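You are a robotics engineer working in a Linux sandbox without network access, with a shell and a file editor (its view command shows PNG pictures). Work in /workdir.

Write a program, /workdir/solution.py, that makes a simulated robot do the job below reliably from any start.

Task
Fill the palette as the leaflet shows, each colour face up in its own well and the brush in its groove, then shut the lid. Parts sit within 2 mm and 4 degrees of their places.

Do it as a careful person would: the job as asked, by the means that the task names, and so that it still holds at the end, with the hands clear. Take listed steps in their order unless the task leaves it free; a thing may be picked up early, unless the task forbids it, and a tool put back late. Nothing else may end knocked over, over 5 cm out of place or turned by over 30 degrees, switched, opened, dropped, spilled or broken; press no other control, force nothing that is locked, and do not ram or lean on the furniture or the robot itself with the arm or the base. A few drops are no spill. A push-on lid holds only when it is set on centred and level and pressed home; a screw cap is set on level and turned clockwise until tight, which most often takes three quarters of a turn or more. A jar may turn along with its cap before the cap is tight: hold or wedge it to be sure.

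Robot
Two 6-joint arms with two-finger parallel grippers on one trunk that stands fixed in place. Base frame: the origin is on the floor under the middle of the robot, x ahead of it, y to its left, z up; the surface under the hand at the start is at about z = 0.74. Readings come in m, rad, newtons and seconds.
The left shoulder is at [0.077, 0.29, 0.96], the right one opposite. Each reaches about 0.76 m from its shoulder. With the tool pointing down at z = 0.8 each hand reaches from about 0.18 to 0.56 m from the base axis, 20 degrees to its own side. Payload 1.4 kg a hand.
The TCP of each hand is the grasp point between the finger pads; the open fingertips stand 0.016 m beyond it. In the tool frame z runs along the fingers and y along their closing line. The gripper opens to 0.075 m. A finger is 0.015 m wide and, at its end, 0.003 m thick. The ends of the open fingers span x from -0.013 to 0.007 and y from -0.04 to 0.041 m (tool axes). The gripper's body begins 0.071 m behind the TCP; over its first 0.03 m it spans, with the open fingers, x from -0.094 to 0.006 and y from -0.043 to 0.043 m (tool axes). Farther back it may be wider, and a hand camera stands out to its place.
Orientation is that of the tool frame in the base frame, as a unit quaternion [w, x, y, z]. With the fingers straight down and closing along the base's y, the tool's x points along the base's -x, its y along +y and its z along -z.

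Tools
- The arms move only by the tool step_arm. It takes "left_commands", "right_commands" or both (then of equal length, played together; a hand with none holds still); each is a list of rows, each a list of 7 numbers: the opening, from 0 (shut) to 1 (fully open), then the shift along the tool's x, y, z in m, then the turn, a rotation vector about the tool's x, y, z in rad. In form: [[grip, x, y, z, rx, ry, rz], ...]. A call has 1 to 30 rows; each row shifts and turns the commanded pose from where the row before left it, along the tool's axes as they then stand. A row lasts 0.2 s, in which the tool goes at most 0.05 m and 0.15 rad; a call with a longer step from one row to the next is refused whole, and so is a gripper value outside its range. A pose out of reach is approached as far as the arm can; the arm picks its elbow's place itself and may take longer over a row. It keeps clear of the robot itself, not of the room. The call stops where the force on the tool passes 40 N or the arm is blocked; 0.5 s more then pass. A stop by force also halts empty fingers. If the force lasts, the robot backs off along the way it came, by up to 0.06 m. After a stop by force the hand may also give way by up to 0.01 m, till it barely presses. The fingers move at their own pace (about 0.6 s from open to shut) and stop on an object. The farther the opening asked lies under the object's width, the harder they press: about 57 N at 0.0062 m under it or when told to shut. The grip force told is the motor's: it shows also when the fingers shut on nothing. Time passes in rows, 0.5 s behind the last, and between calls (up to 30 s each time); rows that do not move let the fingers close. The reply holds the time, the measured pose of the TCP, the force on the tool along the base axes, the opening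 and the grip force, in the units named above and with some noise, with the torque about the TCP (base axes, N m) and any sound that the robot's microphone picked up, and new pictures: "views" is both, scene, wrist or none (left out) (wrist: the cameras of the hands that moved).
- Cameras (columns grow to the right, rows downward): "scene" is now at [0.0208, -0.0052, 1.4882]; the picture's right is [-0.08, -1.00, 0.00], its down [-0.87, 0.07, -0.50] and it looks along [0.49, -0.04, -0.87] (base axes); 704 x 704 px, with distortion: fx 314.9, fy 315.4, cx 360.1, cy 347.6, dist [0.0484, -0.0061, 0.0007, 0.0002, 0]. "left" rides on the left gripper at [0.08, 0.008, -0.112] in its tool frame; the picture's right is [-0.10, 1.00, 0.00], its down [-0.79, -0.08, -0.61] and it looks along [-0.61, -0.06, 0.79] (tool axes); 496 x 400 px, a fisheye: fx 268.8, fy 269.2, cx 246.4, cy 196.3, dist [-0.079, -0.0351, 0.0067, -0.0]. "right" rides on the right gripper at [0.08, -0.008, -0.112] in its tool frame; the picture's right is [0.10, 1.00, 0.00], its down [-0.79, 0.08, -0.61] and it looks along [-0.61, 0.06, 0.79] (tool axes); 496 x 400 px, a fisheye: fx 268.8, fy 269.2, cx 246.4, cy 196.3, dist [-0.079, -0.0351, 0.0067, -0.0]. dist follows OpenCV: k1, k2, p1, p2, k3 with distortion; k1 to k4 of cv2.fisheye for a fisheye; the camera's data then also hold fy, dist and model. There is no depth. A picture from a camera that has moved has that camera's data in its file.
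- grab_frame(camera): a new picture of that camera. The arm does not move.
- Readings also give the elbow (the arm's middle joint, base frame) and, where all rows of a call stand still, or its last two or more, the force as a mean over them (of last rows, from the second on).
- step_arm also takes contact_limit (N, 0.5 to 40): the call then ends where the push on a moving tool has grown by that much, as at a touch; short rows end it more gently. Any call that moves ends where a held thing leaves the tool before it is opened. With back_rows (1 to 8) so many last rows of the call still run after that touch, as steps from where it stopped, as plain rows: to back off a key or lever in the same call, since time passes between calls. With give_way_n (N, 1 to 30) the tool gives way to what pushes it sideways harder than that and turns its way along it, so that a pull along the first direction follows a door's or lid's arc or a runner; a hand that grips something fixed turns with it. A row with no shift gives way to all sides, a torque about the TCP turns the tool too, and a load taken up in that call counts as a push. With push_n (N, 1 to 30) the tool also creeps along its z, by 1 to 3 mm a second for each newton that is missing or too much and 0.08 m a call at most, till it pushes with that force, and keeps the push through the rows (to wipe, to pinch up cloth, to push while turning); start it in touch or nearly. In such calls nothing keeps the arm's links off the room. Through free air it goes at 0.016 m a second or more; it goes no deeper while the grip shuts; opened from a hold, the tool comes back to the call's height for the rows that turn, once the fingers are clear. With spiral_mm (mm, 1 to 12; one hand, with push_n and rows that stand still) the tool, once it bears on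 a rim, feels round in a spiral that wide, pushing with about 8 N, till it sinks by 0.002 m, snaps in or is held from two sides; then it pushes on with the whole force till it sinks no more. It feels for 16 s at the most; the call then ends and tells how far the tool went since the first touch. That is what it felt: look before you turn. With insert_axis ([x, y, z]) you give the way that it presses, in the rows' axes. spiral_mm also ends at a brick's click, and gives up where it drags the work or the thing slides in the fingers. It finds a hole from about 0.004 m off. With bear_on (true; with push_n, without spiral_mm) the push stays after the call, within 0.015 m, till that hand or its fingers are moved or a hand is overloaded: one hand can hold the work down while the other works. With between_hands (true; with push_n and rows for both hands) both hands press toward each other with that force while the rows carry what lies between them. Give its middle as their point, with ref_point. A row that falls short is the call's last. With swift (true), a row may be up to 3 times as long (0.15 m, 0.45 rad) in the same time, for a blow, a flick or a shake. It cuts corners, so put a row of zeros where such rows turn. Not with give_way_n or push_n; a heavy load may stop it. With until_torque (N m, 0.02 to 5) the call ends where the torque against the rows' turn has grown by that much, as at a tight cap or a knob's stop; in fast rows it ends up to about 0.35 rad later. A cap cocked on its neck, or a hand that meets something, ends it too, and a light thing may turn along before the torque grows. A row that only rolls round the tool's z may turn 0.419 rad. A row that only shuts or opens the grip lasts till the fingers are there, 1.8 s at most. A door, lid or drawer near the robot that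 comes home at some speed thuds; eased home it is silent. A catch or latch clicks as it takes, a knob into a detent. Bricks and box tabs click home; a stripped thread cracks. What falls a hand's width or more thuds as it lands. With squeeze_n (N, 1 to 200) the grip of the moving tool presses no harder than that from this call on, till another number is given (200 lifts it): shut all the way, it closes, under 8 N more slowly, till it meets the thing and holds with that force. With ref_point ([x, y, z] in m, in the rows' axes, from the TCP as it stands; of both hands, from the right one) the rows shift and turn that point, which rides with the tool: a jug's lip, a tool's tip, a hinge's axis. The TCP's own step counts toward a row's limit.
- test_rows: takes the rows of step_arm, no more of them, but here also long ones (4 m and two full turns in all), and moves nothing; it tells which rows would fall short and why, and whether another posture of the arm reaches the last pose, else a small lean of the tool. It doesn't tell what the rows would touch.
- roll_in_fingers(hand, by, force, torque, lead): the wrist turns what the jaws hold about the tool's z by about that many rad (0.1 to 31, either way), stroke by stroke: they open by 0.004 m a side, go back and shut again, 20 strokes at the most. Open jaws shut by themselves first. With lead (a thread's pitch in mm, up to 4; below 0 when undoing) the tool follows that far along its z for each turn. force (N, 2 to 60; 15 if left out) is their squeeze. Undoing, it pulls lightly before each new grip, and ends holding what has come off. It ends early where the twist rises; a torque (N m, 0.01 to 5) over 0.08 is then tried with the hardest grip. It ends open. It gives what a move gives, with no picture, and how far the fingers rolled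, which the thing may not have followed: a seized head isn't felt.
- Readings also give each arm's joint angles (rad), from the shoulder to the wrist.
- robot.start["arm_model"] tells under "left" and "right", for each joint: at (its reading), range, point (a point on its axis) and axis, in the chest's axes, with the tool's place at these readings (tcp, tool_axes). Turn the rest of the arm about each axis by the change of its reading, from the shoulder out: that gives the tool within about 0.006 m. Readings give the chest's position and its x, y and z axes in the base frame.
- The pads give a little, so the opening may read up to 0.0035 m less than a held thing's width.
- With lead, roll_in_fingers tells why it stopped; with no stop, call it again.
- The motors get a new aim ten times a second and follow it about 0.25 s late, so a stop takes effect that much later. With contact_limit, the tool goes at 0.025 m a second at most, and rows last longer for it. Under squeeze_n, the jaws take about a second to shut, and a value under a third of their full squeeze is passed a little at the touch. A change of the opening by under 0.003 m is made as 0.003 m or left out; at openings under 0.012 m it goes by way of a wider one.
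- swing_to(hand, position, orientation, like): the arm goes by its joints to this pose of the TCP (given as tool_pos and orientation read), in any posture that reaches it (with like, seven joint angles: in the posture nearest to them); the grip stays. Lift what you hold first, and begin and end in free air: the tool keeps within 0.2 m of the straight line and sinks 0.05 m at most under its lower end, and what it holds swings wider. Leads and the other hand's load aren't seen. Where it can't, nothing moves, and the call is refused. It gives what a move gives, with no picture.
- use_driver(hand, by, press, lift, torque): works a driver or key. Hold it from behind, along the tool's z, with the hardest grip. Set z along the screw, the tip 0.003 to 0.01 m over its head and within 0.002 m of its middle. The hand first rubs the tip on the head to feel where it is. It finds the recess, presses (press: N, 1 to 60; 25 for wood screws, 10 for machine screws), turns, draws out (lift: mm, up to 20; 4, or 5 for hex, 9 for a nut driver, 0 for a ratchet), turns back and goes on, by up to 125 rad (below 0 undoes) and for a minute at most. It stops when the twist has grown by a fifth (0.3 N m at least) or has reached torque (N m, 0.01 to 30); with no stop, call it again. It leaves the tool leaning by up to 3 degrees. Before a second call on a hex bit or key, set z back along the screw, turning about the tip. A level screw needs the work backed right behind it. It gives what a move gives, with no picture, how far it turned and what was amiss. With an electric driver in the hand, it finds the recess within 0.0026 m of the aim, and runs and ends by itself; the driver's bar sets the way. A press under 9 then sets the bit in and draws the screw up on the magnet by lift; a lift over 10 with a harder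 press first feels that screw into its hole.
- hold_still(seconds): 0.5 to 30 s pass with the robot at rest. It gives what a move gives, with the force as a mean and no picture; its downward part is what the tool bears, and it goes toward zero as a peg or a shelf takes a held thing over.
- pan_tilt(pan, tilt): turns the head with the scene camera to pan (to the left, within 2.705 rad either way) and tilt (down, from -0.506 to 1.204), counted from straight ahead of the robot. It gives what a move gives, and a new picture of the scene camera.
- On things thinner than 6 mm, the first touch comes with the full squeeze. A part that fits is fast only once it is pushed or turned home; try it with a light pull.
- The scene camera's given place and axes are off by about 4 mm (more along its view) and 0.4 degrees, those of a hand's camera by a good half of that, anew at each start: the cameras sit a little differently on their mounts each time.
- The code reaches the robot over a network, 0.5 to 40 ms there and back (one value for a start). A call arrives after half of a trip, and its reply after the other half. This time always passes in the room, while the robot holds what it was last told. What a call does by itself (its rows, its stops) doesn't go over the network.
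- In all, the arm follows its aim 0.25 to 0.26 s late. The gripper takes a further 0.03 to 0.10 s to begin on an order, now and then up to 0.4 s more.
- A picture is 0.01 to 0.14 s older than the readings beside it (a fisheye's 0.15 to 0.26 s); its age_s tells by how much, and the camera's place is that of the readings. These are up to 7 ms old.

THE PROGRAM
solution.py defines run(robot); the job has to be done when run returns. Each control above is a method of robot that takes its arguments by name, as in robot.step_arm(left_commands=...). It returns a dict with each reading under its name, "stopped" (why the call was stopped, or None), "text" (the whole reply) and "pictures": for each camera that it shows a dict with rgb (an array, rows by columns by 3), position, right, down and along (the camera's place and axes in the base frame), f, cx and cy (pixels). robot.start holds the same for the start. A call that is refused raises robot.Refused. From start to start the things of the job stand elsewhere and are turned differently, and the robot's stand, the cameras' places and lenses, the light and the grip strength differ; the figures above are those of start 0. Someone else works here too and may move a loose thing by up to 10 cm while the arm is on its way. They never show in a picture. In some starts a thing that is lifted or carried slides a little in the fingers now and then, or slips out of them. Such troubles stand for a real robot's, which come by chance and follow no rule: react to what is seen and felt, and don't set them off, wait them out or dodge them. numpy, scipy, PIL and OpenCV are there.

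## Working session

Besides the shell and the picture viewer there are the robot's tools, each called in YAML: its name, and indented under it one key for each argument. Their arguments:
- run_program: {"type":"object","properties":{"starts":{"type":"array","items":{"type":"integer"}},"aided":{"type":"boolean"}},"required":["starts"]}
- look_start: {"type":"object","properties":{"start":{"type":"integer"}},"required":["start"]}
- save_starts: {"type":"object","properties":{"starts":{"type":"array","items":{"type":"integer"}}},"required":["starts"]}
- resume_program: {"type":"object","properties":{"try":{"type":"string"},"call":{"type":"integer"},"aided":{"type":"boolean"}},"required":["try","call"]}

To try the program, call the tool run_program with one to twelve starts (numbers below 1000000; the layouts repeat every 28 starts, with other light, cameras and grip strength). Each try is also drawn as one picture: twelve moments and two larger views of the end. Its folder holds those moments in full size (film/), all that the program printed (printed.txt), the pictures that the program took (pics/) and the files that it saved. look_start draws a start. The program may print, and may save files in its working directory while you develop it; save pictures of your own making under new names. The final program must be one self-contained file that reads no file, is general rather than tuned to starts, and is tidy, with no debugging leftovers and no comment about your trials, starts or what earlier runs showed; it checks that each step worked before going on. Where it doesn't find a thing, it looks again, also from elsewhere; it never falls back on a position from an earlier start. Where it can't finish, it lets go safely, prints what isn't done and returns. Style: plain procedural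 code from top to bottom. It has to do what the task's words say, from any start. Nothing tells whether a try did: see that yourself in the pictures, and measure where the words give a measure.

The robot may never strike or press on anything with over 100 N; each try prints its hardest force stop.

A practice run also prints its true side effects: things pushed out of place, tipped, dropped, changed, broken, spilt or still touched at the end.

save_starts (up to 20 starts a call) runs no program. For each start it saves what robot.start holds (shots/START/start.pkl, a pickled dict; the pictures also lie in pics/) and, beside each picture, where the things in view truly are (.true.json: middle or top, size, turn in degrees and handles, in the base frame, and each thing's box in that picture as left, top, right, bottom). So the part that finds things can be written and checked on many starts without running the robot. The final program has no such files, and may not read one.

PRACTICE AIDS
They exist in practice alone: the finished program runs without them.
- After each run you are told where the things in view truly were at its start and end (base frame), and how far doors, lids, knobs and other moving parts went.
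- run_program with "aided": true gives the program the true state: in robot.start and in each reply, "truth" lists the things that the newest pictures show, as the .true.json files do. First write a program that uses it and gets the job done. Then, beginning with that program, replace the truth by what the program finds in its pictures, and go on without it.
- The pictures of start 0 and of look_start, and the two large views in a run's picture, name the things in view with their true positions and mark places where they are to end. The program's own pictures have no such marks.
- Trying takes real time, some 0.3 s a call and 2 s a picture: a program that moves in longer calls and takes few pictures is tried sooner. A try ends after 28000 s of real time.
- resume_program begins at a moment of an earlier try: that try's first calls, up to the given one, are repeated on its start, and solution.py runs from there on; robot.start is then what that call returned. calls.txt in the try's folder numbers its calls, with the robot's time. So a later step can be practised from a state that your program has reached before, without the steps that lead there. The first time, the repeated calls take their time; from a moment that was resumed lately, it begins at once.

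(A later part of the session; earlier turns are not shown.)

```bash
cd /workdir && cat src/a_head.py src/b_see.py
```

```text
"""Fill the make-up palette as its leaflet shows, then shut the lid.

The head camera finds the things roughly. Each grasp and each insertion is then
steered by the hand's own camera, by fitting the known outlines of the parts and
of the wells to its picture, because the arm's readings are too far off for it.
"""
from types import SimpleNamespace

import cv2
import numpy as np
from scipy.sparse.csgraph import dijkstra
from scipy.spatial.transform import Rotation

# ---------------------------------------------------------------- the things

TABLE_Z = 0.74
CASE_HALF = np.array([0.116, 0.060])
CASE_HEIGHT = 0.011
WELL_DEPTH = 0.0055
HINGE_Y = 0.063
LID_LENGTH = 0.126
LID_THICKNESS = 0.008
LID_OPEN = np.radians(108)

# Half lengths of a part, of its coloured face and of its well. A part's frame lies in
# the middle of its face, that of the brush on its axis, so high over its underside.
# It looks the same at all its turns, and can be taken across at all its grip_turns.
# It goes into its well tilted: a dip tells how much its near and its right edge are lowered.
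ROUND = SimpleNamespace(half=(0.016, 0.016), face=(0.0153, 0.0153), well=(0.0164, 0.0164),
                        height=0.0075, seated=0.002, lying=0.0115, bite=0.003,
                        turns=np.radians(np.arange(0, 360, 10)), grip_turns=(0,),
                        dips=((0.0035, 0), (0, 0.0028), (0, -0.0028), (-0.0033, 0)))
OBLONG = SimpleNamespace(half=(0.024, 0.015), face=(0.0233, 0.0143), well=(0.0245, 0.0155),
                         height=0.0075, seated=0.002, lying=0.0115, bite=0.003,
                         turns=(0, np.pi), grip_turns=(0, np.pi / 2),
                         dips=((0.0019, 0.0019), (0.0019, -0.0019), (-0.0019, 0.0019), (-0.0019, -0.0019)))
BRUSH = SimpleNamespace(half=(0.070, 0.005), face=(0.045, 0.005), well=(0.0714, 0.006),
                        height=0.005, seated=0.0, lying=0.016, bite=0.003,
                        turns=(0, np.pi), grip_turns=(0,),
                        dips=((0.0063, 0),))

# What the leaflet shows, in its order. Places are in the case's frame: on its top face,
# with x toward the oblong wells and y toward the hinge. Colours are relative to the table's.
LEAFLET = {
    "purple": (ROUND, (0.029, 0.036), (0.67, 0.38, 0.85)),
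    "red": (ROUND, (-0.011, 0.036), (1.01, 0.26, 0.31)),
    "orange": (ROUND, (-0.051, 0.036), (1.18, 0.76, 0.55)),
    "pink": (ROUND, (-0.091, 0.036), (1.19, 0.77, 0.89)),
    "brown": (ROUND, (0.029, -0.004), (0.64, 0.40, 0.26)),
    "blue": (ROUND, (-0.011, -0.004), (0.32, 0.46, 0.94)),
    "teal": (ROUND, (-0.051, -0.004), (0.24, 0.78, 0.84)),
    "green": (ROUND, (-0.091, -0.004), (0.68, 0.90, 0.53)),
    "yellow": (OBLONG, (0.083, -0.004), (1.25, 1.03, 0.53)),
    "cream": (OBLONG, (0.083, 0.036), (1.30, 1.22, 1.12)),
    "brush": (BRUSH, (0.0, -0.041), (1.19, 0.77, 0.89)),
}
CASE_COLOUR = (1.10, 1.02, 1.08)
WELL_COLOUR = (0.25, 0.24, 0.25)

# ---------------------------------------------------------------- the hand

FULL_OPENING = 0.075
TIP_FRONT, TIP_BACK, TIP_END = 0.007, -0.0036, 0.0142
TIP = np.array([0.005, 0.0, 0.0162])
WRIST = np.array([-0.0435, 0.0, -0.167])
SHOULDER_OFFSET, UPPER_ARM, FOREARM, WRIST_LINK = 0.02, 0.264, 0.2524, 0.0737
WRIST_BEND_LIMIT, WRIST_TURN_LIMIT = 1.775, 2.059
TRUNK_FRONT, TRUNK_TOP = 0.166, 1.0
POINTING_DOWN = np.diag([-1.0, 1.0, -1.0])
UP = np.array([0.0, 0.0, 1.0])
MOST_LEAN = np.radians(47)
STOP_OVER_COST = 2.0
HARD_ENTRY_COST = 14.0
CASE_PULL = np.array([-0.036, 0.0, 0.0])
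CARRY_HEIGHT = 0.036
OVER_THE_LID = 0.915
SQUEEZE = 40
MOST_TRIES = 9
AIM_SCALE = np.array([1, 1, 1, 0.12, 0.15, 0.15])

# How far, in pixels, the rounds of a fit look for edges.
NARROW = (5, 3, 1.5, 1.5)
WIDE = (12, 8, 5, 3, 1.5, 1.5)


# ---------------------------------------------------------------- geometry

def turn(vector):
    return cv2.Rodrigues(np.asarray(vector, float))[0]


def frame(position=(0, 0, 0), axes=None):
    pose = np.eye(4)
    pose[:3, 3] = position
    if axes is not None:
        pose[:3, :3] = axes
    return pose


def flat_frame(x, y, z, yaw=0.0):
    return frame((x, y, z), turn(UP * yaw))


def inverse(pose):
    return frame(-pose[:3, :3].T @ pose[:3, 3], pose[:3, :3].T)


def carry(pose, points):
    return np.asarray(points) @ pose[:3, :3].T + pose[:3, 3]


def shifted(pose, shift):
    return frame(shift) @ pose


def yaw_of(pose):
    return np.arctan2(pose[1, 0], pose[0, 0])


def tilt_of(pose):
    return np.arccos(np.clip(pose[2, 2], -1, 1))


def wrap(angle, period=2 * np.pi):
    return (angle + period / 2) % period - period / 2


def unit(vectors):
    return vectors / (np.linalg.norm(vectors, axis=-1, keepdims=True) + 1e-12)


def box_points(xs, ys, zs):
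    return np.array(np.meshgrid(xs, ys, zs), float).reshape(3, -1).T


def outline(shape, half, spacing=0.003):
    """Points on a circle or rectangle round the origin, and their outward normals."""
    if shape is ROUND:
        angles = np.linspace(0, 2 * np.pi, int(2 * np.pi * half[0] / spacing), endpoint=False)
        normals = np.c_[np.cos(angles), np.sin(angles), 0 * angles]
        return normals * half[0], normals
    points, normals = [], []
    for axis in (0, 1):
        reach = half[1 - axis] - 0.002
        for sign in (-1, 1):
            for along in np.linspace(-reach, reach, int(2 * reach / spacing) + 2):
                points.append(np.eye(3)[axis] * sign * half[axis] + np.eye(3)[1 - axis] * along)
                normals.append(np.eye(3)[axis] * sign)
    return np.array(points), np.array(normals)


def covers(shape, half, x, y):
    if shape is ROUND:
        return np.hypot(x, y) <= half[0]
    return (abs(x) <= half[0]) & (abs(y) <= half[1])


def seat_of(part):
    """Where the part belongs, in the case's frame."""
    return flat_frame(*part.well, part.shape.seated)


# ---------------------------------------------------------------- cameras

def given_camera(picture):
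    axes = np.array([picture["right"], picture["down"], picture["along"]], float).T
    u, _, v = np.linalg.svd(axes)
    return frame(picture["position"], u @ v)


def project(view, points):
    """The pixels at which the view shows these points of the base frame."""
    lens = view.picture
    k = lens["dist"]
    x, y, z = carry(inverse(view.camera), points).T
    if lens.get("model") == "fisheye":
        radius = np.hypot(x, y) + 1e-12
        angle = np.minimum(np.arctan2(radius, z), 1.3)
        scale = angle * np.polyval([k[3], k[2], k[1], k[0], 1], angle ** 2) / radius
        u, v = x * scale, y * scale
    else:
        x, y = x / np.maximum(z, 0.05), y / np.maximum(z, 0.05)
        r2 = np.minimum(x * x + y * y, 4.0)
        scale = np.polyval([k[4], k[1], k[0], 1], r2)
        u = x * scale + 2 * k[2] * x * y + k[3] * (r2 + 2 * x * x)
        v = y * scale + 2 * k[3] * x * y + k[2] * (r2 + 2 * y * y)
    return np.c_[lens["f"] * u + lens["cx"], lens.get("fy", lens["f"]) * v + lens["cy"]]


def sample(image, pixels):
    pixels = pixels.astype(np.float32)
    return cv2.remap(image, pixels[..., 0], pixels[..., 1], cv2.INTER_LINEAR)


def top_view(view, middle, half, pitch):
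    """The picture laid onto the level plane through middle: columns along x, rows along y."""
    xs = middle[0] + np.arange(-half[0], half[0], pitch)
    ys = middle[1] + np.arange(-half[1], half[1], pitch)
    pixels = project(view, box_points(xs, ys, [middle[2]])).reshape(len(ys), len(xs), 2)
    return sample(view.rgb, pixels), (sample(view.free, pixels) > 0.99).astype(np.float32), xs, ys


def table_white(view):
    """The table's colour in this view, taken as the middling hue of its bright part."""
    top, seen, _, _ = top_view(view, (0.42, 0.0, TABLE_Z), (0.24, 0.5), 0.005)
    colours = top[seen > 0]
    level = colours.mean(1)
    plain = np.ptp(colours, axis=1) < 0.35 * level
    bright = plain & (level >= np.percentile(level[plain], 45))
    unclipped = bright & (colours.max(1) < 250)
    use = unclipped if unclipped.sum() > 0.1 * bright.sum() else bright
    return np.median(colours[use] / level[use, None], 0) * np.median(level[bright])


def head_view(picture):
    rgb = picture["rgb"].astype(np.float32)
    view = SimpleNamespace(picture=picture, camera=given_camera(picture), rgb=rgb,
                           free=np.ones(rgb.shape[:2], np.float32), near=False)
    view.rgb = rgb / table_white(view).astype(np.float32)
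    return view


def blank_out(free, view, points, margin):
    """Mark what a convex body with these corners hides."""
    hull = cv2.convexHull(np.round(project(view, points) * 8).astype(np.int32))
    cv2.fillConvexPoly(free, hull, 0, shift=3)
    cv2.polylines(free, [hull], True, 0, 2 * margin, shift=3)


def finger_thickness(back):
    return np.interp(back, [0, 0.02, 0.034, 0.08], [0.0022, 0.006, 0.0105, 0.028])


def finger_rear(back):
    return np.interp(back, [0, 0.02, 0.07, 0.08], [TIP_BACK, -0.0205, -0.075, -0.075])


def finger_points(opening, side, backs):
    """Corners of a finger's sections, so far back from its end, in the tool frame."""
    return np.vstack([box_points([TIP_FRONT, finger_rear(back)],
                                 side * (opening / 2 + np.array([0, finger_thickness(back)])),
                                 [TIP_END - back]) for back in backs])


def hand_view(hand, picture):
    """A hand camera's picture, placed by its calibrated mount, with the gripper masked."""
    tool, opening = hand.reading, hand.opening
    rgb = picture["rgb"].astype(np.float32) / hand.white
    view = SimpleNamespace(picture=picture, camera=tool @ hand.mount, tool=tool, rgb=rgb,
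                           opening=opening, near=True)
    rows, columns = np.indices(rgb.shape[:2])
    in_lens = np.hypot(columns - picture["cx"], rows - picture["cy"]) < 0.86 * picture["f"]
    view.free = in_lens.astype(np.float32)
    for side in (-1, 1):
        for backs in ((0, 0.02), (0.02, 0.034), (0.034, 0.055, 0.08)):
            blank_out(view.free, view, carry(tool, finger_points(opening, side, backs)), 1)
    body = box_points([-0.094, 0.008], np.linspace(-0.07, 0.07, 5), [-0.064, -0.13])
    blank_out(view.free, view, carry(tool, body), 2)
    return view


def body_points(shape):
    rim = outline(shape, shape.half)[0] if shape is ROUND else box_points(
        [-shape.half[0], shape.half[0]], [-shape.half[1], shape.half[1]], [0])
    top = shape.height if shape is BRUSH else 0.0
    return np.vstack([rim + UP * top, rim - UP * shape.height])


# ---------------------------------------------------------------- finding things roughly

def hue_and_saturation(rgb):
    rgb = np.asarray(rgb, np.float32)
    a = rgb[..., 0] - (rgb[..., 1] + rgb[..., 2]) / 2
    b = 0.866 * (rgb[..., 1] - rgb[..., 2])
    return np.degrees(np.arctan2(b, a)), np.hypot(a, b) / (rgb.mean(-1) + 0.02)


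def likeness(view, rgb, part):
    """From 0 to 1, how much each pixel looks like the part's colour."""
    hue, saturation = hue_and_saturation(rgb)
    own_hue, own_saturation = hue_and_saturation(part.colour)
    level = rgb.mean(-1) / np.mean(part.colour)
    if part.name == "cream":
        warm = (rgb[..., 0] - rgb[..., 2]) / (rgb.mean(-1) + 0.02)
        fits = np.interp(level, [0.55, 0.9], [0, 1]) * np.interp(warm, [-0.03, 0.08], [0.6, 1])
        if view.near:
            fits = np.maximum(0.7 * fits, np.interp(level, [0.25, 0.45], [0, 1]) * np.interp(warm, [0.04, 0.1], [0, 1]))
        return fits * np.interp(saturation, [0.3, 0.4], [1, 0])
    fits = np.interp(abs(wrap(hue - own_hue, 360)), [10, 19], [1, 0])
    fits *= np.interp(saturation / own_saturation, [0.35, 0.6, 1.9, 2.5], [0, 1, 1, 0])
    if view.near:
        return fits * np.interp(level * saturation / own_saturation, [0.15, 0.55], [0, 1])
    return fits * np.interp(level, [0.5, 0.7, 1.35, 1.7], [0.15, 1, 1, 0])


def stencil_grid(radius, pitch, yaw):
    steps = np.arange(-int(radius / pitch) - 1, int(radius / pitch) + 2) * pitch
    x, y = np.meshgrid(steps, steps)
    return x * np.cos(yaw) + y * np.sin(yaw), y * np.cos(yaw) - x * np.sin(yaw)


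def slide(image, stencil):
    return cv2.filter2D(image.astype(np.float32), -1, stencil.astype(np.float32),
                        borderType=cv2.BORDER_CONSTANT)


def spot_part(view, part, middle, half, yaws, skip=None):
    """Best match of the part's shape and colour near middle, as (score, pose)."""
    shape = part.shape
    pitch = 0.0015 if view.near else 0.002
    border = shape.half[0] + 0.01
    top, seen, xs, ys = top_view(view, middle, np.add(half, border), pitch)
    like = likeness(view, top, part) * seen
    allowed = (abs(xs - middle[0]) <= half[0]) & (abs(ys - middle[1]) <= half[1])[:, None]
    if skip is not None:
        allowed &= ~skip(*np.meshgrid(xs, ys))
    best = (0.0, None)
    for yaw in ([0.0] if shape is ROUND else yaws):
        x, y = stencil_grid(np.hypot(*shape.face) + 0.012, pitch, yaw)
        inside = covers(shape, np.subtract(shape.face, 0.001), x, y)
        around = covers(shape, np.add(shape.face, 0.008), x, y)
        around &= ~covers(shape, np.add(shape.face, 0.002), x, y)
        score = slide(like, inside) / np.maximum(slide(seen, inside), 0.6 * inside.sum())
        score -= slide(like, around) / np.maximum(slide(seen, around), 0.3 * around.sum())
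        score = cv2.GaussianBlur(score, (0, 0), 0.7) * allowed
        row, column = np.unravel_index(score.argmax(), score.shape)
        if score[row, column] > best[0]:
            best = (score[row, column], flat_frame(xs[column], ys[row], middle[2], yaw))
    return best


def spot_case(view, parts, middle, half, yaws, free=None):
    """Best correlation with a drawing of the case as it should be now, as (score, pose)."""
    pitch = 0.003
    masked = SimpleNamespace(**{**vars(view), "free": view.free if free is None else free})
    top, seen, xs, ys = top_view(masked, middle, np.add(half, 0.13), pitch)
    top = cv2.split(top * seen[..., None])
    squares = sum(channel ** 2 for channel in top)
    allowed = (abs(xs - middle[0]) <= half[0]) & (abs(ys - middle[1]) <= half[1])[:, None]
    best = (0.0, None)
    for yaw in yaws:
        x, y = stencil_grid(np.hypot(*CASE_HALF), pitch, yaw)
        area = covers(OBLONG, CASE_HALF, x, y)
        drawing = np.ones(x.shape + (3,)) * CASE_COLOUR
        for part in parts:
            dx, dy = x - part.well[0], y - part.well[1]
            drawing[covers(part.shape, part.shape.well, dx, dy)] = WELL_COLOUR
            if part.placed:
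                drawing[covers(part.shape, part.shape.face, dx, dy)] = part.colour
        drawing = cv2.split(cv2.GaussianBlur(drawing, (0, 0), 0.7) * area[..., None])
        count = np.maximum(slide(seen, area), 1)
        shared = 0
        spread_top = slide(squares, area)
        spread_drawing = slide(seen, sum(channel ** 2 for channel in drawing))
        for real, drawn in zip(top, drawing):
            sum_real, sum_drawn = slide(real, area), slide(seen, drawn)
            shared = shared + slide(real, drawn) - sum_real * sum_drawn / count
            spread_top -= sum_real ** 2 / count
            spread_drawing -= sum_drawn ** 2 / count
        score = shared / np.sqrt(np.maximum(spread_top, 1) * np.maximum(spread_drawing, 1))
        score *= allowed * np.minimum(count / (0.45 * area.sum()), 1)
        row, column = np.unravel_index(score.argmax(), score.shape)
        if score[row, column] > best[0]:
            best = (score[row, column], flat_frame(xs[column], ys[row], middle[2], yaw))
    return best


def free_spots(view, case, part):
    """Bare places on the table on which the part stands out, the best first, and their costs."""
    top, _, xs, ys = top_view(view, (0.38, 0, TABLE_Z), (0.19, 0.38), 0.004)
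    top = cv2.medianBlur(top, 5)
    size = int(2 * (part.shape.half[0] + 0.025) / 0.004)
    window = cv2.getStructuringElement(cv2.MORPH_ELLIPSE, (size, size))
    busy = (cv2.dilate(top, window) - cv2.erode(top, window)).max(-1)
    x, y = np.meshgrid(xs, ys)
    from_case = abs(carry(inverse(case.pose), np.stack([x, y, 0 * x], -1))[..., :2]) - CASE_HALF
    costs = 12 * busy + 3 * likeness(SimpleNamespace(near=True), top, part) + 0.3 * hue_and_saturation(top)[1]
    costs += 100 * np.maximum(0.06 + part.shape.half[0] - from_case.max(-1), 0)
    costs += 100 * np.maximum(abs(x - 0.34) - 0.055, 0) + (y / 0.2) ** 2
    spots, costs = np.c_[x[::4, ::4].ravel(), y[::4, ::4].ravel()], costs[::4, ::4].ravel()
    best = np.argsort(costs)[:70]
    return spots[best], costs[best]


def clutter(view, part, tools, width):
    """For each pose of the tool, how much the ground under its open fingers differs from the rest."""
    def colours(points):
        return sample(view.rgb, project(view, points)[None])[0]

    ring = outline(part.shape, np.add(part.shape.half, 0.01))[0]
    ground = np.median(colours(carry(part.pose, ring)), 0)
    outward = width / 2 + np.array([0.006, 0.008, 0.010, 0.012])
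    feet = box_points([-0.005, 0.002, 0.009], np.r_[-outward, outward], [TIP[2]])
    under = colours(np.vstack([carry(tool, feet) for tool in tools])).reshape(len(tools), -1, 3)
    return np.clip(abs(under - ground).max(-1) / ground.mean() - 0.08, 0, 0.25).mean(1)


# ---------------------------------------------------------------- fitting outlines

def edge_set(points, normals, signal, free, weight=1.0, vote=1.0):
    """Outline points at which the colour, weighed by signal, falls along the normals.

    Without a signal, any change of colour counts. The points pull at a fit with their
    weight, and count with their vote when it is judged.
    """
    return SimpleNamespace(points=points, normals=normals, signal=signal, free=free, weight=weight, vote=vote)


def find_edges(view, pose, edges, reach):
    """Look across each outline point for the steepest step.

    Gives the points that the view shows, with the step's pixel, direction and weight.
    """
    points = carry(pose, edges.points)
    normals = edges.normals @ pose[:3, :3].T
    at = project(view, points)
    facing = np.where(abs(edges.normals[:, 2:]) < 1e-6, pose[:3, 2], points - view.camera[:3, 3])
    tangent = unit(project(view, points + 1e-4 * unit(np.cross(facing, normals))) - at)
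    across = np.c_[tangent[:, 1], -tangent[:, 0]]
    across *= np.sign(((project(view, points + 1e-4 * normals) - at) * across).sum(1))[:, None]
    steps = np.arange(-reach - 1, reach + 1.01, 0.25)
    line = at[:, None] + steps[:, None] * across[:, None]
    profile = sum(sample(view.rgb, line + side * tangent[:, None]) for side in (-0.7, 0, 0.7)) / 3
    if edges.signal is None:
        fall = np.linalg.norm(np.sqrt(profile[:, :-6]) - np.sqrt(profile[:, 6:]), axis=2)
    else:
        fall = (profile[:, :-6] - profile[:, 6:]) @ edges.signal
    open_line = sample(edges.free, line)[:, 3:-3] > 0.5
    fall = fall * open_line
    steps = steps[3:-3]
    index = np.arange(len(at))
    peak = np.clip(fall.argmax(1), 1, len(steps) - 2)
    before, top, after = (fall[index, peak + shift] for shift in (-1, 0, 1))
    fine = np.clip(0.5 * (before - after) / np.minimum(before - 2 * top + after, -1e-9), -1, 1)
    found = at + (steps[peak] + 0.25 * fine)[:, None] * across
    shown = open_line[:, abs(steps) <= 1].all(1)
    if not shown.any():
        return edges.points[shown], found[shown], across[shown], top[shown]
    strong = np.clip(top / max(np.percentile(top[shown], 75), 0.03) * 2 - 0.4, 0, 1)
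    strong *= (top >= before) & (top >= after)
    return edges.points[shown], found[shown], across[shown], (strong * edges.weight)[shown]


def fit_pose(view, pose, edge_sets, reaches, slack, near=0.8):
    """Move pose until its outlines lie on the picture's edges, as (pose, share that are near).

    edge_sets(pose) lists the outlines. slack is the doubt of the first pose: shifts
    along and turns about its own axes.
    """
    first, stiffness, share = pose, 1 / np.square(slack), 0.0
    for reach in reaches:
        sets = edge_sets(pose)
        found = [find_edges(view, pose, edges, reach) for edges in sets]
        votes = np.repeat([edges.vote for edges in sets], [len(shown) for shown, *_ in found])
        points, pixels, across, strength = (np.concatenate(column) for column in zip(*found))
        if np.count_nonzero(strength) < 8:
            return pose, 0.0
        for scale in np.array([0.5, 0.3, 0.2, 0.2]) * reach:
            at = project(view, carry(pose, points))
            miss = ((pixels - at) * across).sum(1)
            slope = np.array([((project(view, carry(pose, points + 1e-5 * axis)) - at) * across).sum(1)
                              for axis in np.eye(3)]).T / 1e-5
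            slope = np.c_[slope, np.cross(points, slope)]
            weight = strength / (1 + (miss / scale) ** 2) ** 2 / (0.5 * reach) ** 2 / 0.3
            moved = inverse(first) @ pose
            moved = np.r_[moved[:3, 3], Rotation.from_matrix(moved[:3, :3]).as_rotvec()]
            step = np.linalg.solve(slope.T @ (slope * weight[:, None]) + np.diag(stiffness),
                                   slope.T @ (miss * weight) - stiffness * moved)
            pose = pose @ frame(step[:3], turn(step[3:]))
        share = np.average((abs(miss) < near) & (strength > 0), weights=votes)
    return pose, share


def colour_signal(part):
    """Weights of red, green and blue that tell the part's face from all greys."""
    if part.name == "cream":
        return np.array([0.8, 0.3, -0.7])
    return unit(np.array(part.colour) - np.mean(part.colour))


def part_edges(view, part, pose, free, weight=1.0, by_colour=True):
    """The part's outlines in its own frame."""
    shape = part.shape
    if shape is not BRUSH:
        signal = colour_signal(part) if by_colour else None
        return [edge_set(*outline(shape, shape.face, 0.0015), signal, free, weight)]
    eye = carry(inverse(pose), view.camera[:3, 3])
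    toward = unit(eye * [0, 1, 1])
    beside = np.cross([1, 0, 0], toward)
    radius, reach = shape.face[1], shape.face[0]
    along = np.outer(np.arange(-reach + 0.004, reach - 0.003, 0.002), [1, 0, 0])
    sets = [edge_set(along + side * radius * beside, np.tile(side * beside, (len(along), 1)),
                     colour_signal(part), free, weight) for side in (-1, 1)]
    arc = radius * np.array([np.cos(a) * toward + np.sin(a) * beside for a in np.linspace(-0.5, 0.5, 5)])
    for end in (-1, 1):
        sets.append(edge_set(arc + [end * reach, 0, 0], np.tile([end, 0.0, 0.0], (len(arc), 1)),
                             (0.1, -0.7, 0.9), free, 4 * weight))
    return sets


def fit_part(view, part, pose, reaches, sway=0.05, by_colour=True):
    """Fit the part's outline, taking its tilt in pose to be good within sway."""
    slack = (0.02, 0.02, 0.02, 1e-4 if part.shape is BRUSH else sway, sway, 1e-4 if part.shape is ROUND else 0.3)
    return fit_pose(view, pose, lambda now: part_edges(view, part, now, view.free, 1.0, by_colour), reaches, slack)


RIMVOTE = [0.2]
def fit_case(view, parts, pose, reaches, free=None):
    """Fit the empty wells, the case's rim and, less trusted, the pans that are in."""
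    free = view.free if free is None else free

    def edge_sets(now):
        beside_parts, sets = free.copy(), []
        for part in parts:
            if part.placed:
                seat = seat_of(part)
                blank_out(beside_parts, view, carry(now @ seat, body_points(part.shape)), 1)
                for edges in [] if part.shape is BRUSH else part_edges(view, part, now @ seat, free, 0.1):
                    edges.points = carry(seat, edges.points)
                    sets.append(edges)
        for part in parts:
            if not part.placed:
                points, normals = outline(part.shape, part.shape.well)
                sets.append(edge_set(points + [*part.well, 0], normals, (-0.4, -0.3, -0.3), beside_parts))
        rim = outline(OBLONG, CASE_HALF, 0.005)
        return sets + [edge_set(*rim, (0.7, -0.1, 0.2), beside_parts, 0.4, RIMVOTE[0])]

    return fit_pose(view, pose, edge_sets, reaches, (0.02, 0.02, 0.02, 0.1, 0.1, 0.3), near=1.5)


def finger_edges(opening, free):
    """The outlines of the fingers' ends as their camera sees them, in the tool frame."""
    points, normals = [], []
    for side in (-1, 1):
        for back in np.arange(0.002, 0.034, 0.001):
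            outer = np.polyval([253.6, -10.04, 0.288, 0.0022], back)
            points.append([TIP_FRONT, side * (opening / 2 + outer), TIP_END - back])
            normals.append([0, side, 0.2])
            if back < 0.02:
                points.append([np.polyval([8.9, -1, TIP_BACK], back), side * opening / 2, TIP_END - back])
                normals.append([0, -side, 0.01])
        for outer in (0.0008, 0.0011, 0.0014):
            points.append([TIP_FRONT, side * (opening / 2 + outer), TIP_END])
            normals.append([0, 0, 1])
    return [edge_set(np.array(points), np.array(normals), (-0.4, -0.3, -0.3), free)]


def fit_mount(hand, view):
    """Where the camera truly sits on the gripper, as (mount, share of the outline that fits)."""
    dark = SimpleNamespace(**{**vars(view), "rgb": np.log(view.rgb + 0.25)})
    edges = finger_edges(view.opening, np.ones_like(view.free))
    tool, share = fit_pose(dark, view.tool, lambda now: edges, (9, 7, 5, 3, 2, 1.5, 1.5),
                           (0.01, 0.01, 0.01, 0.001, 0.001, 0.001))
    return inverse(tool) @ view.camera, share
```

```bash
cd /workdir && cat src/c_plan.py src/d_move.py
```

```text
# ---------------------------------------------------------------- reach and room
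# An aim is (x, y, z, yaw, lean, roll) of the fingertips. Yaw is the way from the hand's
# camera to the fingers, lean tips the fingers that way, roll tips them sideways.

def aim_poses(aims):
    aims = np.atleast_2d(aims)
    poses = np.tile(np.eye(4), (len(aims), 1, 1))
    poses[:, :3, :3] = Rotation.from_euler("ZYX", aims[:, 3:] * [1, -1, 1]).as_matrix() @ POINTING_DOWN
    poses[:, :3, 3] = aims[:, :3] - poses[:, :3, :3] @ TIP
    return poses


def aim_of(hand, pose):
    yaw, lean, roll = Rotation.from_matrix(pose[:3, :3] @ POINTING_DOWN).as_euler("ZYX")
    tip = carry(pose, TIP)
    return unwound(hand, np.r_[tip, yaw, -lean, roll])


def unwound(hand, aims):
    """The same aims with their yaw counted from the way in which the arm reaches out."""
    aims = np.array(aims, float)
    outward = np.arctan2(aims[..., 1] - hand.shoulder[1], aims[..., 0] - hand.shoulder[0])
    aims[..., 3] = outward + wrap(aims[..., 3] - outward)
    return aims


def spare_reach(hand, poses):
    """How far each pose lies within the arm's limits, in m; a radian counts as 0.1 m."""
    axes = poses[:, :3, :3]
    wrist = poses[:, :3, 3] + axes @ WRIST - hand.shoulder
    outward = unit(wrist * [1, 1, 0])
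    sideways = np.einsum("ni,nij->nj", np.cross(UP, outward), axes)
    pitch = np.arctan2((outward * axes[:, :, 2]).sum(1), -axes[:, 2, 2])
    radial = np.hypot(wrist[:, 0], wrist[:, 1]) - SHOULDER_OFFSET - WRIST_LINK * np.sin(pitch)
    height = wrist[:, 2] + WRIST_LINK * np.cos(pitch)
    span = np.hypot(radial, height)
    bend = np.arccos(np.clip((span ** 2 + FOREARM ** 2 - UPPER_ARM ** 2) / (2 * span * FOREARM), -1, 1))
    wrist_bend = np.arctan2(height, radial) - bend - pitch + np.pi / 2
    wrist_turn = abs(np.arctan2(sideways[:, 0], sideways[:, 1]))
    corners = np.vstack([box_points([0.097], [-0.024, 0.024], [-0.095, -0.13]),
                         box_points([-0.094, 0.008], [-0.046, 0.046], [-0.101])])
    x, _, z = (axes @ corners.T + poses[:, :3, 3:]).transpose(1, 0, 2)
    off_trunk = 2 * np.maximum(x - TRUNK_FRONT, z - TRUNK_TOP).min(1)
    return np.min([UPPER_ARM + FOREARM - span, span - 0.14, 0.1 * (WRIST_BEND_LIMIT - wrist_bend),
                   0.1 * (WRIST_TURN_LIMIT - wrist_turn), off_trunk], 0)


def hull_points(opening):
    """Points all over the gripper, its camera and the wrist, in the tool frame."""
    fingers = [finger_points(opening, side, np.arange(0, 0.081, 0.016)) for side in (-1, 1)]
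    body = box_points(np.linspace(-0.094, 0.008, 6), np.linspace(-0.046, 0.046, 5), [-0.068, -0.085, -0.101])
    camera = box_points([0.062, 0.097], [-0.024, 0, 0.024], [-0.095, -0.13])
    stalk = box_points([0.0, 0.02, 0.04], [-0.012, 0.012], [-0.11, -0.14])
    motor = np.vstack([outline(ROUND, (0.033, 0.033), 0.025)[0] + [WRIST[0], 0, z]
                       for z in np.arange(-0.12, -0.23, -0.025)])
    return np.vstack([*fingers, body, camera, stalk, motor])


def lid_frame(angle):
    """The lid in the case's frame: x along the hinge, y away from it, z out of its inner face."""
    return frame((0, HINGE_Y, 0), turn([np.pi - angle, 0, 0]))


def lid_room(case, poses, points):
    """For each pose of the tool, the gap between these points of it and the lid."""
    middle = case.pose @ lid_frame(case.lid) @ frame((0, LID_LENGTH / 2, -LID_THICKNESS / 2))
    relative = (inverse(middle) @ poses).astype(np.float32)
    inside = relative[:, :3, :3] @ np.float32(points.T) + relative[:, :3, 3:]
    half = np.float32([CASE_HALF[0], LID_LENGTH / 2, LID_THICKNESS / 2])[:, None]
    return np.sqrt(np.square(np.maximum(abs(inside) - half, 0)).sum(1).min(1))


def lean_cost(lean):
    return (lean / 0.45) ** 2 + (lean / 0.65) ** 8


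def awkwardness(hand, case, poses, opening):
    """A cost for working in each pose; infinite out of reach or too near the lid."""
    spare = np.minimum(spare_reach(hand, poses), spare_reach(hand, shifted(poses, 0.02 * UP)))
    room = lid_room(case, poses, hull_points(opening))
    lean = np.arccos(np.clip(-poses[:, 2, 2], -1, 1))
    cost = lean_cost(lean)
    cost += (np.maximum(0.035 - room, 0) / 0.013) ** 2 + (np.maximum(0.036 - spare, 0) / 0.012) ** 2
    # Leaning brings the camera low, so it should then hang toward the robot, over bare table.
    cost += np.maximum(lean - 0.4, 0) * 8 * poses[:, 1, 0] ** 2
    return np.where((spare > 0.002) & (room > 0.004) & (lean < MOST_LEAN), cost, np.inf)


def grasp_of(shape, grip_turn, lean):
    """A way to hold a part: the tool's pose in the part's frame, and its size along and across the jaws."""
    length, width = 2 * np.roll(shape.half, bool(grip_turn))
    return SimpleNamespace(tool=aim_poses([0, 0, -shape.bite, grip_turn, lean, 0])[0],
                           turn=grip_turn, lean=lean, length=length, width=width)


def best_taking(job, hand, part, grasp):
    """How best to take the part, as (cost, its turned pose). Ways like failed ones cost more."""
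    turned = np.array([part.pose @ flat_frame(0, 0, 0, angle) for angle in part.shape.turns])
    tools = turned @ grasp.tool
    costs = awkwardness(hand, job.case, tools, grasp.width + 0.012)
    costs += 30 * clutter(job.scene, part, tools, grasp.width)
    for failed in part.failed:
        apart = Rotation.from_matrix(failed[:3, :3].T @ tools[:, :3, :3]).magnitude()
        costs += 1.5 * np.exp(-(apart / 0.35) ** 2)
    return costs.min(), turned[costs.argmin()]


def dipped(part, grasp, entry, offset):
    """The part's pose in the case's frame: over its well, turned by angle, then tilted.

    The offset counts forward and to the left as the hand faces.
    """
    angle, dip = entry
    facing = flat_frame(*part.well, 0, angle + grasp.turn)
    tilt = turn([2 * dip[1] / grasp.width, -2 * dip[0] / grasp.length, 0])
    return facing @ frame(offset, tilt) @ flat_frame(0, 0, 0, -grasp.turn)


def best_entry(hand, case, part, grasp, favoured=None):
    """How best to bring the part into its well, as (cost, (angle, dip)). Ways that missed cost more."""
    entries = [(angle, dip) for angle in part.shape.turns for dip in part.shape.dips]
    costs = np.array([0.25 * part.shape.dips.index(dip) + 0.4 * part.missed.count((hand.name, dip))
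                      for _, dip in entries])
    for tilted in (0, 1):
        poses = np.array([dipped(part, grasp, (angle, np.multiply(dip, tilted)), part.shape.height * UP)
                          for angle, dip in entries])
        costs += awkwardness(hand, case, case.pose @ poses @ grasp.tool, grasp.width + 0.004) / 2
    best = np.argmin(costs - [entry == favoured for entry in entries])
    return costs[best], entries[best]


def hardest_entry(job, case):
    """The cost of the empty well that is the hardest to fill with the case in this place."""
    return max(min(best_entry(hand, case, part, grasp_of(part.shape, grip_turn, lean))[0] + lean_cost(lean)
                   for hand in job.hands for grip_turn in part.shape.grip_turns
                   for lean in np.radians([0, 15, 30, 45]))
               for part in job.parts if not part.placed)


def plan_case_pull(job, hand):
    """Where to hook the shut fingers into an empty well, as (cost, pose in the case's frame)."""
    wells = carry(job.case.pose, [(*part.well, 0) for part in job.parts if not part.placed])
    aims = np.array([[*well, yaw, lean, 0] for well in wells for yaw in np.radians(np.arange(-60, 61, 20))
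                     for lean in np.radians([0, 10, 20, 30])])
    poses = aim_poses(aims)
    costs = awkwardness(hand, job.case, poses, 0) + ((aims[:, 1] - job.case.pose[1, 3]) / 0.02) ** 2
    return costs.min(), inverse(job.case.pose) @ poses[costs.argmin()]


def plan_front_view(hand, part):
    """Where the tool's camera sees the brush aslant from the case's front, as (cost, pose)."""
    seat = hand.case.pose @ seat_of(part)
    aims = np.array([[*carry(seat, place), yaw_of(seat) + yaw, lean, 0]
                     for place in box_points(np.arange(-0.09, 0.1, 0.03), np.arange(-0.13, 0, 0.03), [0.04])
                     for yaw in np.radians(np.arange(0, 181, 15)) for lean in np.radians([0, 12, 24, 36])])
    poses = aim_poses(aims)
    eyes = carry(inverse(seat), (poses @ hand.mount)[:, :3, 3])
    costs = awkwardness(hand, hand.case, poses, hand.opening) + (np.linalg.norm(eyes, axis=1) / 0.1) ** 2
    costs += ((np.arctan2(-eyes[:, 1], eyes[:, 2]) - 0.87) / 0.1) ** 2
    wanted = carry(seat, box_points(np.linspace(-0.05, 0.05, 5), [-0.012, 0.008, 0.04], [0]))
    on_tool = (wanted - poses[:, None, :3, 3]) @ poses[:, :3, :3]
    pixels = project(hand.view, carry(hand.view.tool, on_tool.reshape(-1, 3)))
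    costs += 30 * (1 - sample(hand.view.free, pixels.reshape(len(poses), -1, 2)).mean(1))
    return costs.min(), poses[costs.argmin()]


def ways_to_hold(job, part):
    """All pairs of hand and grasp, and what it costs each of them to bring the part into its well."""
    ways = [(hand, grasp_of(part.shape, grip_turn, lean)) for hand in job.hands
            for grip_turn in part.shape.grip_turns for lean in np.radians(np.arange(-5, 46, 5))]
    return ways, np.array([best_entry(hand, hand.case, part, grasp)[0] for hand, grasp in ways])


def plan_transfer(job, part):
    """Choose hand and grasp, as (hand, grasp, whether the part is first set down again)."""
    ways, entering = ways_to_hold(job, part)
    taking = np.array([best_taking(job, hand, part, grasp)[0] for hand, grasp in ways])
    afresh = np.min(entering + [lean_cost(grasp.lean) for _, grasp in ways])
    stop_over = taking.min() + STOP_OVER_COST * (1 + 2 * part.set_downs) + afresh < np.min(taking + entering)
    costs = taking if stop_over else taking + entering
    job.dev_costs = np.round([np.min(taking + entering), taking.min(), entering.min()], 1)  #DEV
    return (*ways[costs.argmin()], stop_over) if np.isfinite(costs.min()) else None


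def plan_set_down(job, hand):
    """The tool's pose for leaving the held part where it can then be taken in the best way."""
    part = hand.held
    ways, entering = ways_to_hold(job, part)
    taker, grasp = ways[np.argmin(entering + [lean_cost(grasp.lean) for _, grasp in ways])]
    spots, spot_costs = free_spots(job.scene, job.case, part)
    turned = np.array([flat_frame(*spot, TABLE_Z + part.shape.height, angle)
                       for spot in spots for angle in ROUND.turns])
    leaving = awkwardness(hand, job.case, turned @ hand.grasp.tool, hand.grasp.width + 0.005)
    taking = awkwardness(taker, job.case, turned @ grasp.tool, grasp.width + 0.012).reshape(len(spots), -1)
    taking = np.min([np.roll(taking, round(angle / ROUND.turns[1]), 1) for angle in part.shape.turns], 0)
    costs = leaving + (np.minimum(taking, 50) + spot_costs[:, None]).ravel()
    say("spot cost", costs.min().round(1), leaving[costs.argmin()].round(1), taking.ravel()[costs.argmin()].round(1), taker.name)  #DEV
    return turned[costs.argmin()] @ hand.grasp.tool


def stand_off(hand, case, pose, opening, rise):
    """A pose so far above this one, and aside if the lid or the arm's reach calls for it."""
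    steps = np.arange(-0.04, 0.041, 0.01)
    shifts = box_points(steps, steps, [rise])
    poses = np.array([shifted(pose, shift) for shift in shifts])
    lack = np.maximum(0.034 - lid_room(case, poses, hull_points(opening)), 0)
    lack += 2 * np.maximum(0.014 - spare_reach(hand, poses), 0)
    return poses[np.argmin(lack + 0.2 * np.linalg.norm(shifts[:, :2], axis=1))]


def aims_between(start, goal, pace):
    count = int(np.linalg.norm((goal - start) * AIM_SCALE) / pace) + 1
    return np.linspace(start, goal, count + 1)[1:]


def find_route(hand, case, start, goal, points):
    """Aims that lead from start to goal within reach and clear of the lid, or None.

    A held part is carried low where that can be done, lest it fall far.
    """
    def margins(aims):
        poses = aim_poses(aims)
        return np.c_[lid_room(case, poses, points), spare_reach(hand, poses)]

    def passable(a, b):
        aims = aims_between(a, b, 0.012)
        wanted = np.array([0.035, 0.012])
        for end, margin in zip((start, goal), at_ends):
            away = np.linalg.norm((aims - end) * AIM_SCALE, axis=1)[:, None]
            wanted = np.minimum(wanted, margin - 0.003 + away * [0.15, 0.03])
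        return (margins(aims) >= wanted).all()

    at_ends = margins([start, goal])
    ways = box_points([-0.09, -0.04, 0, 0.04], [-0.08, -0.04, 0, 0.04, 0.08], [0])
    vias = [end + np.r_[way, 0, 0, 0] for end in (start, goal) for way in ways]
    for x, y, share in box_points([0.21, 0.27, 0.35], np.linspace(-0.36, 0.36, 9), [0, 0.5, 1]):
        vias.append(np.r_[x, y, (start + share * (goal - start))[2:]])
    vias = np.vstack([vias, np.array(vias) * [1, 1, 0, 1, 1, 1] + [0, 0, OVER_THE_LID, 0, 0, 0]])
    nodes = np.vstack([start, goal, vias[(margins(vias) > [0.03, 0.008]).all(1)]])
    lengths = np.linalg.norm((nodes[:, None] - nodes) * AIM_SCALE, axis=2) + 0.02
    if hand.held:
        lengths += 0.5 * (np.maximum.outer(nodes[:, 2], nodes[:, 2]) >= OVER_THE_LID)
    passed = set()
    while True:
        toward_goal = dijkstra(lengths, indices=1, return_predecessors=True)[1]
        if toward_goal[0] < 0:
            return None
        path = [0]
        while path[-1] != 1:
            path.append(toward_goal[path[-1]])
        for leg in zip(path, path[1:]):
            if leg not in passed and not passable(*nodes[list(leg)]):
                lengths[leg] = lengths[leg[::-1]] = np.inf
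                break
            passed.add(leg)
        else:
            return nodes[path]


def plan_lid_push(hand, case, along):
    """Aims by which the shut fingers lead the lid down from behind, as (cost, aims).

    They bear on it near its free edge, so far along the hinge.
    """
    points = np.vstack([hull_points(0), *(finger_points(0, side, np.arange(0, 0.08, 0.004)) for side in (-1, 1))])
    gaps, leans, _ = box_points(np.arange(0.002, 0.06, 0.003), np.radians(np.arange(0, 61, 5)), [0]).T
    total, path = 0.0, []
    for angle in np.linspace(case.lid, 0, 13):
        lid = SimpleNamespace(pose=case.pose, lid=angle)
        tips = carry(case.pose @ lid_frame(angle), np.c_[0 * gaps + along, 0 * gaps + LID_LENGTH - 0.018,
                                                         -LID_THICKNESS - gaps])
        outward = np.arctan2(*(tips - hand.shoulder).T[1::-1])
        aims = np.c_[tips, outward, leans, 0 * leans]
        poses = aim_poses(aims)
        spare = np.minimum(spare_reach(hand, poses), spare_reach(hand, shifted(poses, 0.03 * UP)))
        costs = gaps / 0.03 + leans ** 2 + (np.maximum(0.035 - spare, 0) / 0.015) ** 2
        too_low = (leans > MOST_LEAN) & (tips[:, 2] < TABLE_Z + 0.07)
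        costs[(lid_room(lid, poses, points) < 0.0005) | (spare < 0) | too_low] = np.inf
        total += costs.min()
        path.append(aims[costs.argmin()])
    return total, np.array(path)
# ---------------------------------------------------------------- moving

def read_hand(hand, reply):
    w, x, y, z = reply[hand.name + "_orientation"]
    hand.reading = frame(reply[hand.name + "_tool_pos"], Rotation.from_quat([x, y, z, w]).as_matrix())
    hand.opening = reply[hand.name + "_opening"]
    hand.force = np.array(reply[hand.name + "_ft_force"])


def new_hand(start, name, side):
    hand = SimpleNamespace(name=name, side=side, white=np.ones(3, np.float32),
                           shoulder=np.add(start["chest position"], [0.06, 0.3 * side, 0]),
                           grip=FULL_OPENING, sag=np.zeros(3), held=None, grasp=None, view=None, case=None, heard="")
    read_hand(hand, start)
    hand.command = hand.reading
    hand.mount = inverse(hand.reading) @ given_camera(start["pictures"][name])
    hand.given_mount = hand.mount  #DEV
    return hand


def between(start, goal, pace):
    """Poses from start to goal, no farther apart than pace or than a row may turn."""
    step = inverse(start) @ goal
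    spin = Rotation.from_matrix(step[:3, :3]).as_rotvec()
    count = int(max(np.linalg.norm(step[:3, 3]) / pace, np.linalg.norm(spin) / 0.14)) + 1
    return [start @ frame(step[:3, 3] * i / count, turn(spin * i / count)) for i in range(1, count + 1)]


def move(job, hand, poses=(), grip=None, pace=0.03, rest=0, look=False, **options):
    """Lead the tool through these poses; gives the reason if it was stopped on the way."""
    hand.grip = hand.grip if grip is None else min(grip, FULL_OPENING)
    steps = []
    for goal in poses:
        for pose in between(hand.command, goal, pace):
            step = inverse(hand.command) @ pose
            # The robot reads four decimals, so the command is tracked with the same rounding.
            steps.append(np.r_[step[:3, 3], Rotation.from_matrix(step[:3, :3]).as_rotvec()].round(4))
            hand.command = hand.command @ frame(steps[-1][:3], turn(steps[-1][3:]))
    steps += [np.zeros(6)] * max(rest, 2 * look, not steps)
    rows = [[hand.grip / FULL_OPENING, *step.tolist()] for step in steps]
    stopped = None
    while rows and not stopped:
        batch, rows = rows[:30], rows[30:]
        views = {"views": "wrist"} if look and not rows else {}
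        reply = job.robot.step_arm(**{hand.name + "_commands": batch}, **views, **options)
        read_hand(hand, reply)
        stopped = reply["stopped"] or ("out of reach" if "out of reach" in reply["text"] else None)
        hand.heard += " ".join(line for line in reply["text"].splitlines() if line.startswith("heard"))
        dev_call(hand, reply, options)  #DEV
    if stopped:
        hand.command = hand.reading
    if look:
        pictures = reply.get("pictures") or job.robot.grab_frame(camera=hand.name)["pictures"]
        hand.view = hand_view(hand, pictures[hand.name])
        dev_view(hand)  #DEV
    return stopped


def travel(job, hand, case, goal, **options):
    """Go to the pose goal round the lid; tells whether the tool got there."""
    points = hull_points(max(hand.opening, options.get("grip", 0)))
    if hand.held:
        points = np.vstack([points, carry(inverse(hand.grasp.tool), body_points(hand.held.shape))])
    route = find_route(hand, case, aim_of(hand, hand.command), aim_of(hand, goal), points)
    if route is None:
        say("NO ROUTE", aim_of(hand, hand.command).round(3), aim_of(hand, goal).round(3))  #DEV
        return False
    dev_note("route", route=route)  #DEV
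    pace = 0.022 if hand.held else 0.032
    aims = np.vstack([aims_between(a, b, pace) for a, b in zip(route, route[1:])])
    stopped = move(job, hand, aim_poses(aims), pace=0.04, **options)
    hand.sag = hand.sag + strain_of(hand)
    return not stopped


def settle(job, hand, goal, slack, tries=10, in_air=False):
    """Bring the tool's reading within slack (sideways, up or down) of goal.

    The joints stick and then jump, so the command is nudged until they come to rest well.
    In free air this also shows how far the arm sags. Gives the reason if the arm was stopped.
    """
    position = hand.command[:3, 3] + 0.7 * (goal[:3, 3] - hand.reading[:3, 3])
    twist = Rotation.from_matrix(goal[:3, :3] @ hand.reading[:3, :3].T).as_rotvec()
    axes = turn(twist * (np.linalg.norm(twist) > 0.012)) @ hand.command[:3, :3]
    position += (hand.command[:3, :3] - axes) @ TIP - (hand.reading[:3, :3] - goal[:3, :3]) @ TIP * 0.7
    strains = []
    SETTLE.append(0)  #DEV
    for _ in range(tries):
        stopped = move(job, hand, [frame(position, axes)], pace=0.01)
        strains.append(strain_of(hand))
        SETTLE[-1] += 1  #DEV
        if stopped or np.linalg.norm(strains[-1]) > 0.02:
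            say("SETTLE STOP", stopped, strains[-1].round(3))  #DEV
            return stopped or "blocked"
        miss = carry(goal, TIP) - carry(hand.reading, TIP)
        if np.hypot(*miss[:2]) < slack[0] and abs(miss[2]) < slack[1]:
            break
        position = position + np.clip(0.6 * miss, -0.003, 0.003)
    if in_air:
        hand.sag = hand.sag + np.mean(strains, 0)
    return None


def strain_of(hand):
    """How far the command lies from where the soft arm has got to, beyond its sag in free air."""
    return hand.command[:3, 3] - hand.reading[:3, 3] - hand.sag


def relax(job, hand, share=0.5):
    """Take some strain out of the joints, so that they do not jump at the next touch."""
    move(job, hand, [shifted(hand.command, -share * strain_of(hand))])


def touch_down(job, hand, shift, deepest, stalls=1):
    """Shift the tool, then lower it in small steps; tells whether something stopped it lightly."""
    if move(job, hand, [shifted(hand.command, shift)], pace=0.004):
        return False
    stalled = 0
    for _ in range(int(deepest / 0.003)):
        height = carry(hand.reading, TIP)[2]
        if move(job, hand, [shifted(hand.command, -0.003 * UP)], pace=0.002):
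            return False
        sunk = height - carry(hand.reading, TIP)[2]
        if sunk > 0.002:
            hand.sag = hand.sag + strain_of(hand) * UP
        stalled = stalled + 1 if sunk < 0.0007 and strain_of(hand)[2] < -0.0035 else 0
        if stalled == stalls:
            return True
    return False


def bear_down(job, hand):
    """Press down lightly, following the tool if it sinks; gives the reason if stopped."""
    for _ in range(3):
        sink = strain_of(hand)[2] + 0.005
        stopped = sink > 0.001 and move(job, hand, [shifted(hand.command, -min(sink, 0.003) * UP)])
        if stopped:
            return stopped
    return None


def back_off(job, hand, case, **options):
    """Rise from the work to carrying height: first straight up, then where there is most room."""
    move(job, hand, [shifted(hand.command, 0.015 * UP - strain_of(hand))], pace=0.008)
    move(job, hand, [stand_off(hand, case, hand.command, hand.opening, CARRY_HEIGHT - 0.015)], pace=0.008, **options)


def park(job, hand):
    """Put the hand high and aside, out of the head camera's way."""
    now = aim_of(hand, hand.command)
    aim = np.array([0.25, 0.45 * hand.side, 0.93, 0.5 * hand.side, 0, 0])
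    if np.linalg.norm((aim - now) * AIM_SCALE) < 0.01:
        return
    if now[2] > OVER_THE_LID and not job.case:
        move(job, hand, aim_poses(aims_between(now, aim, 0.03)))
    elif job.case and not travel(job, hand, job.case, aim_poses(aim)[0]):
        move(job, hand, [stand_off(hand, job.case, hand.command, hand.opening, 0.01)], pace=0.008)
        travel(job, hand, job.case, aim_poses(aim)[0])
```

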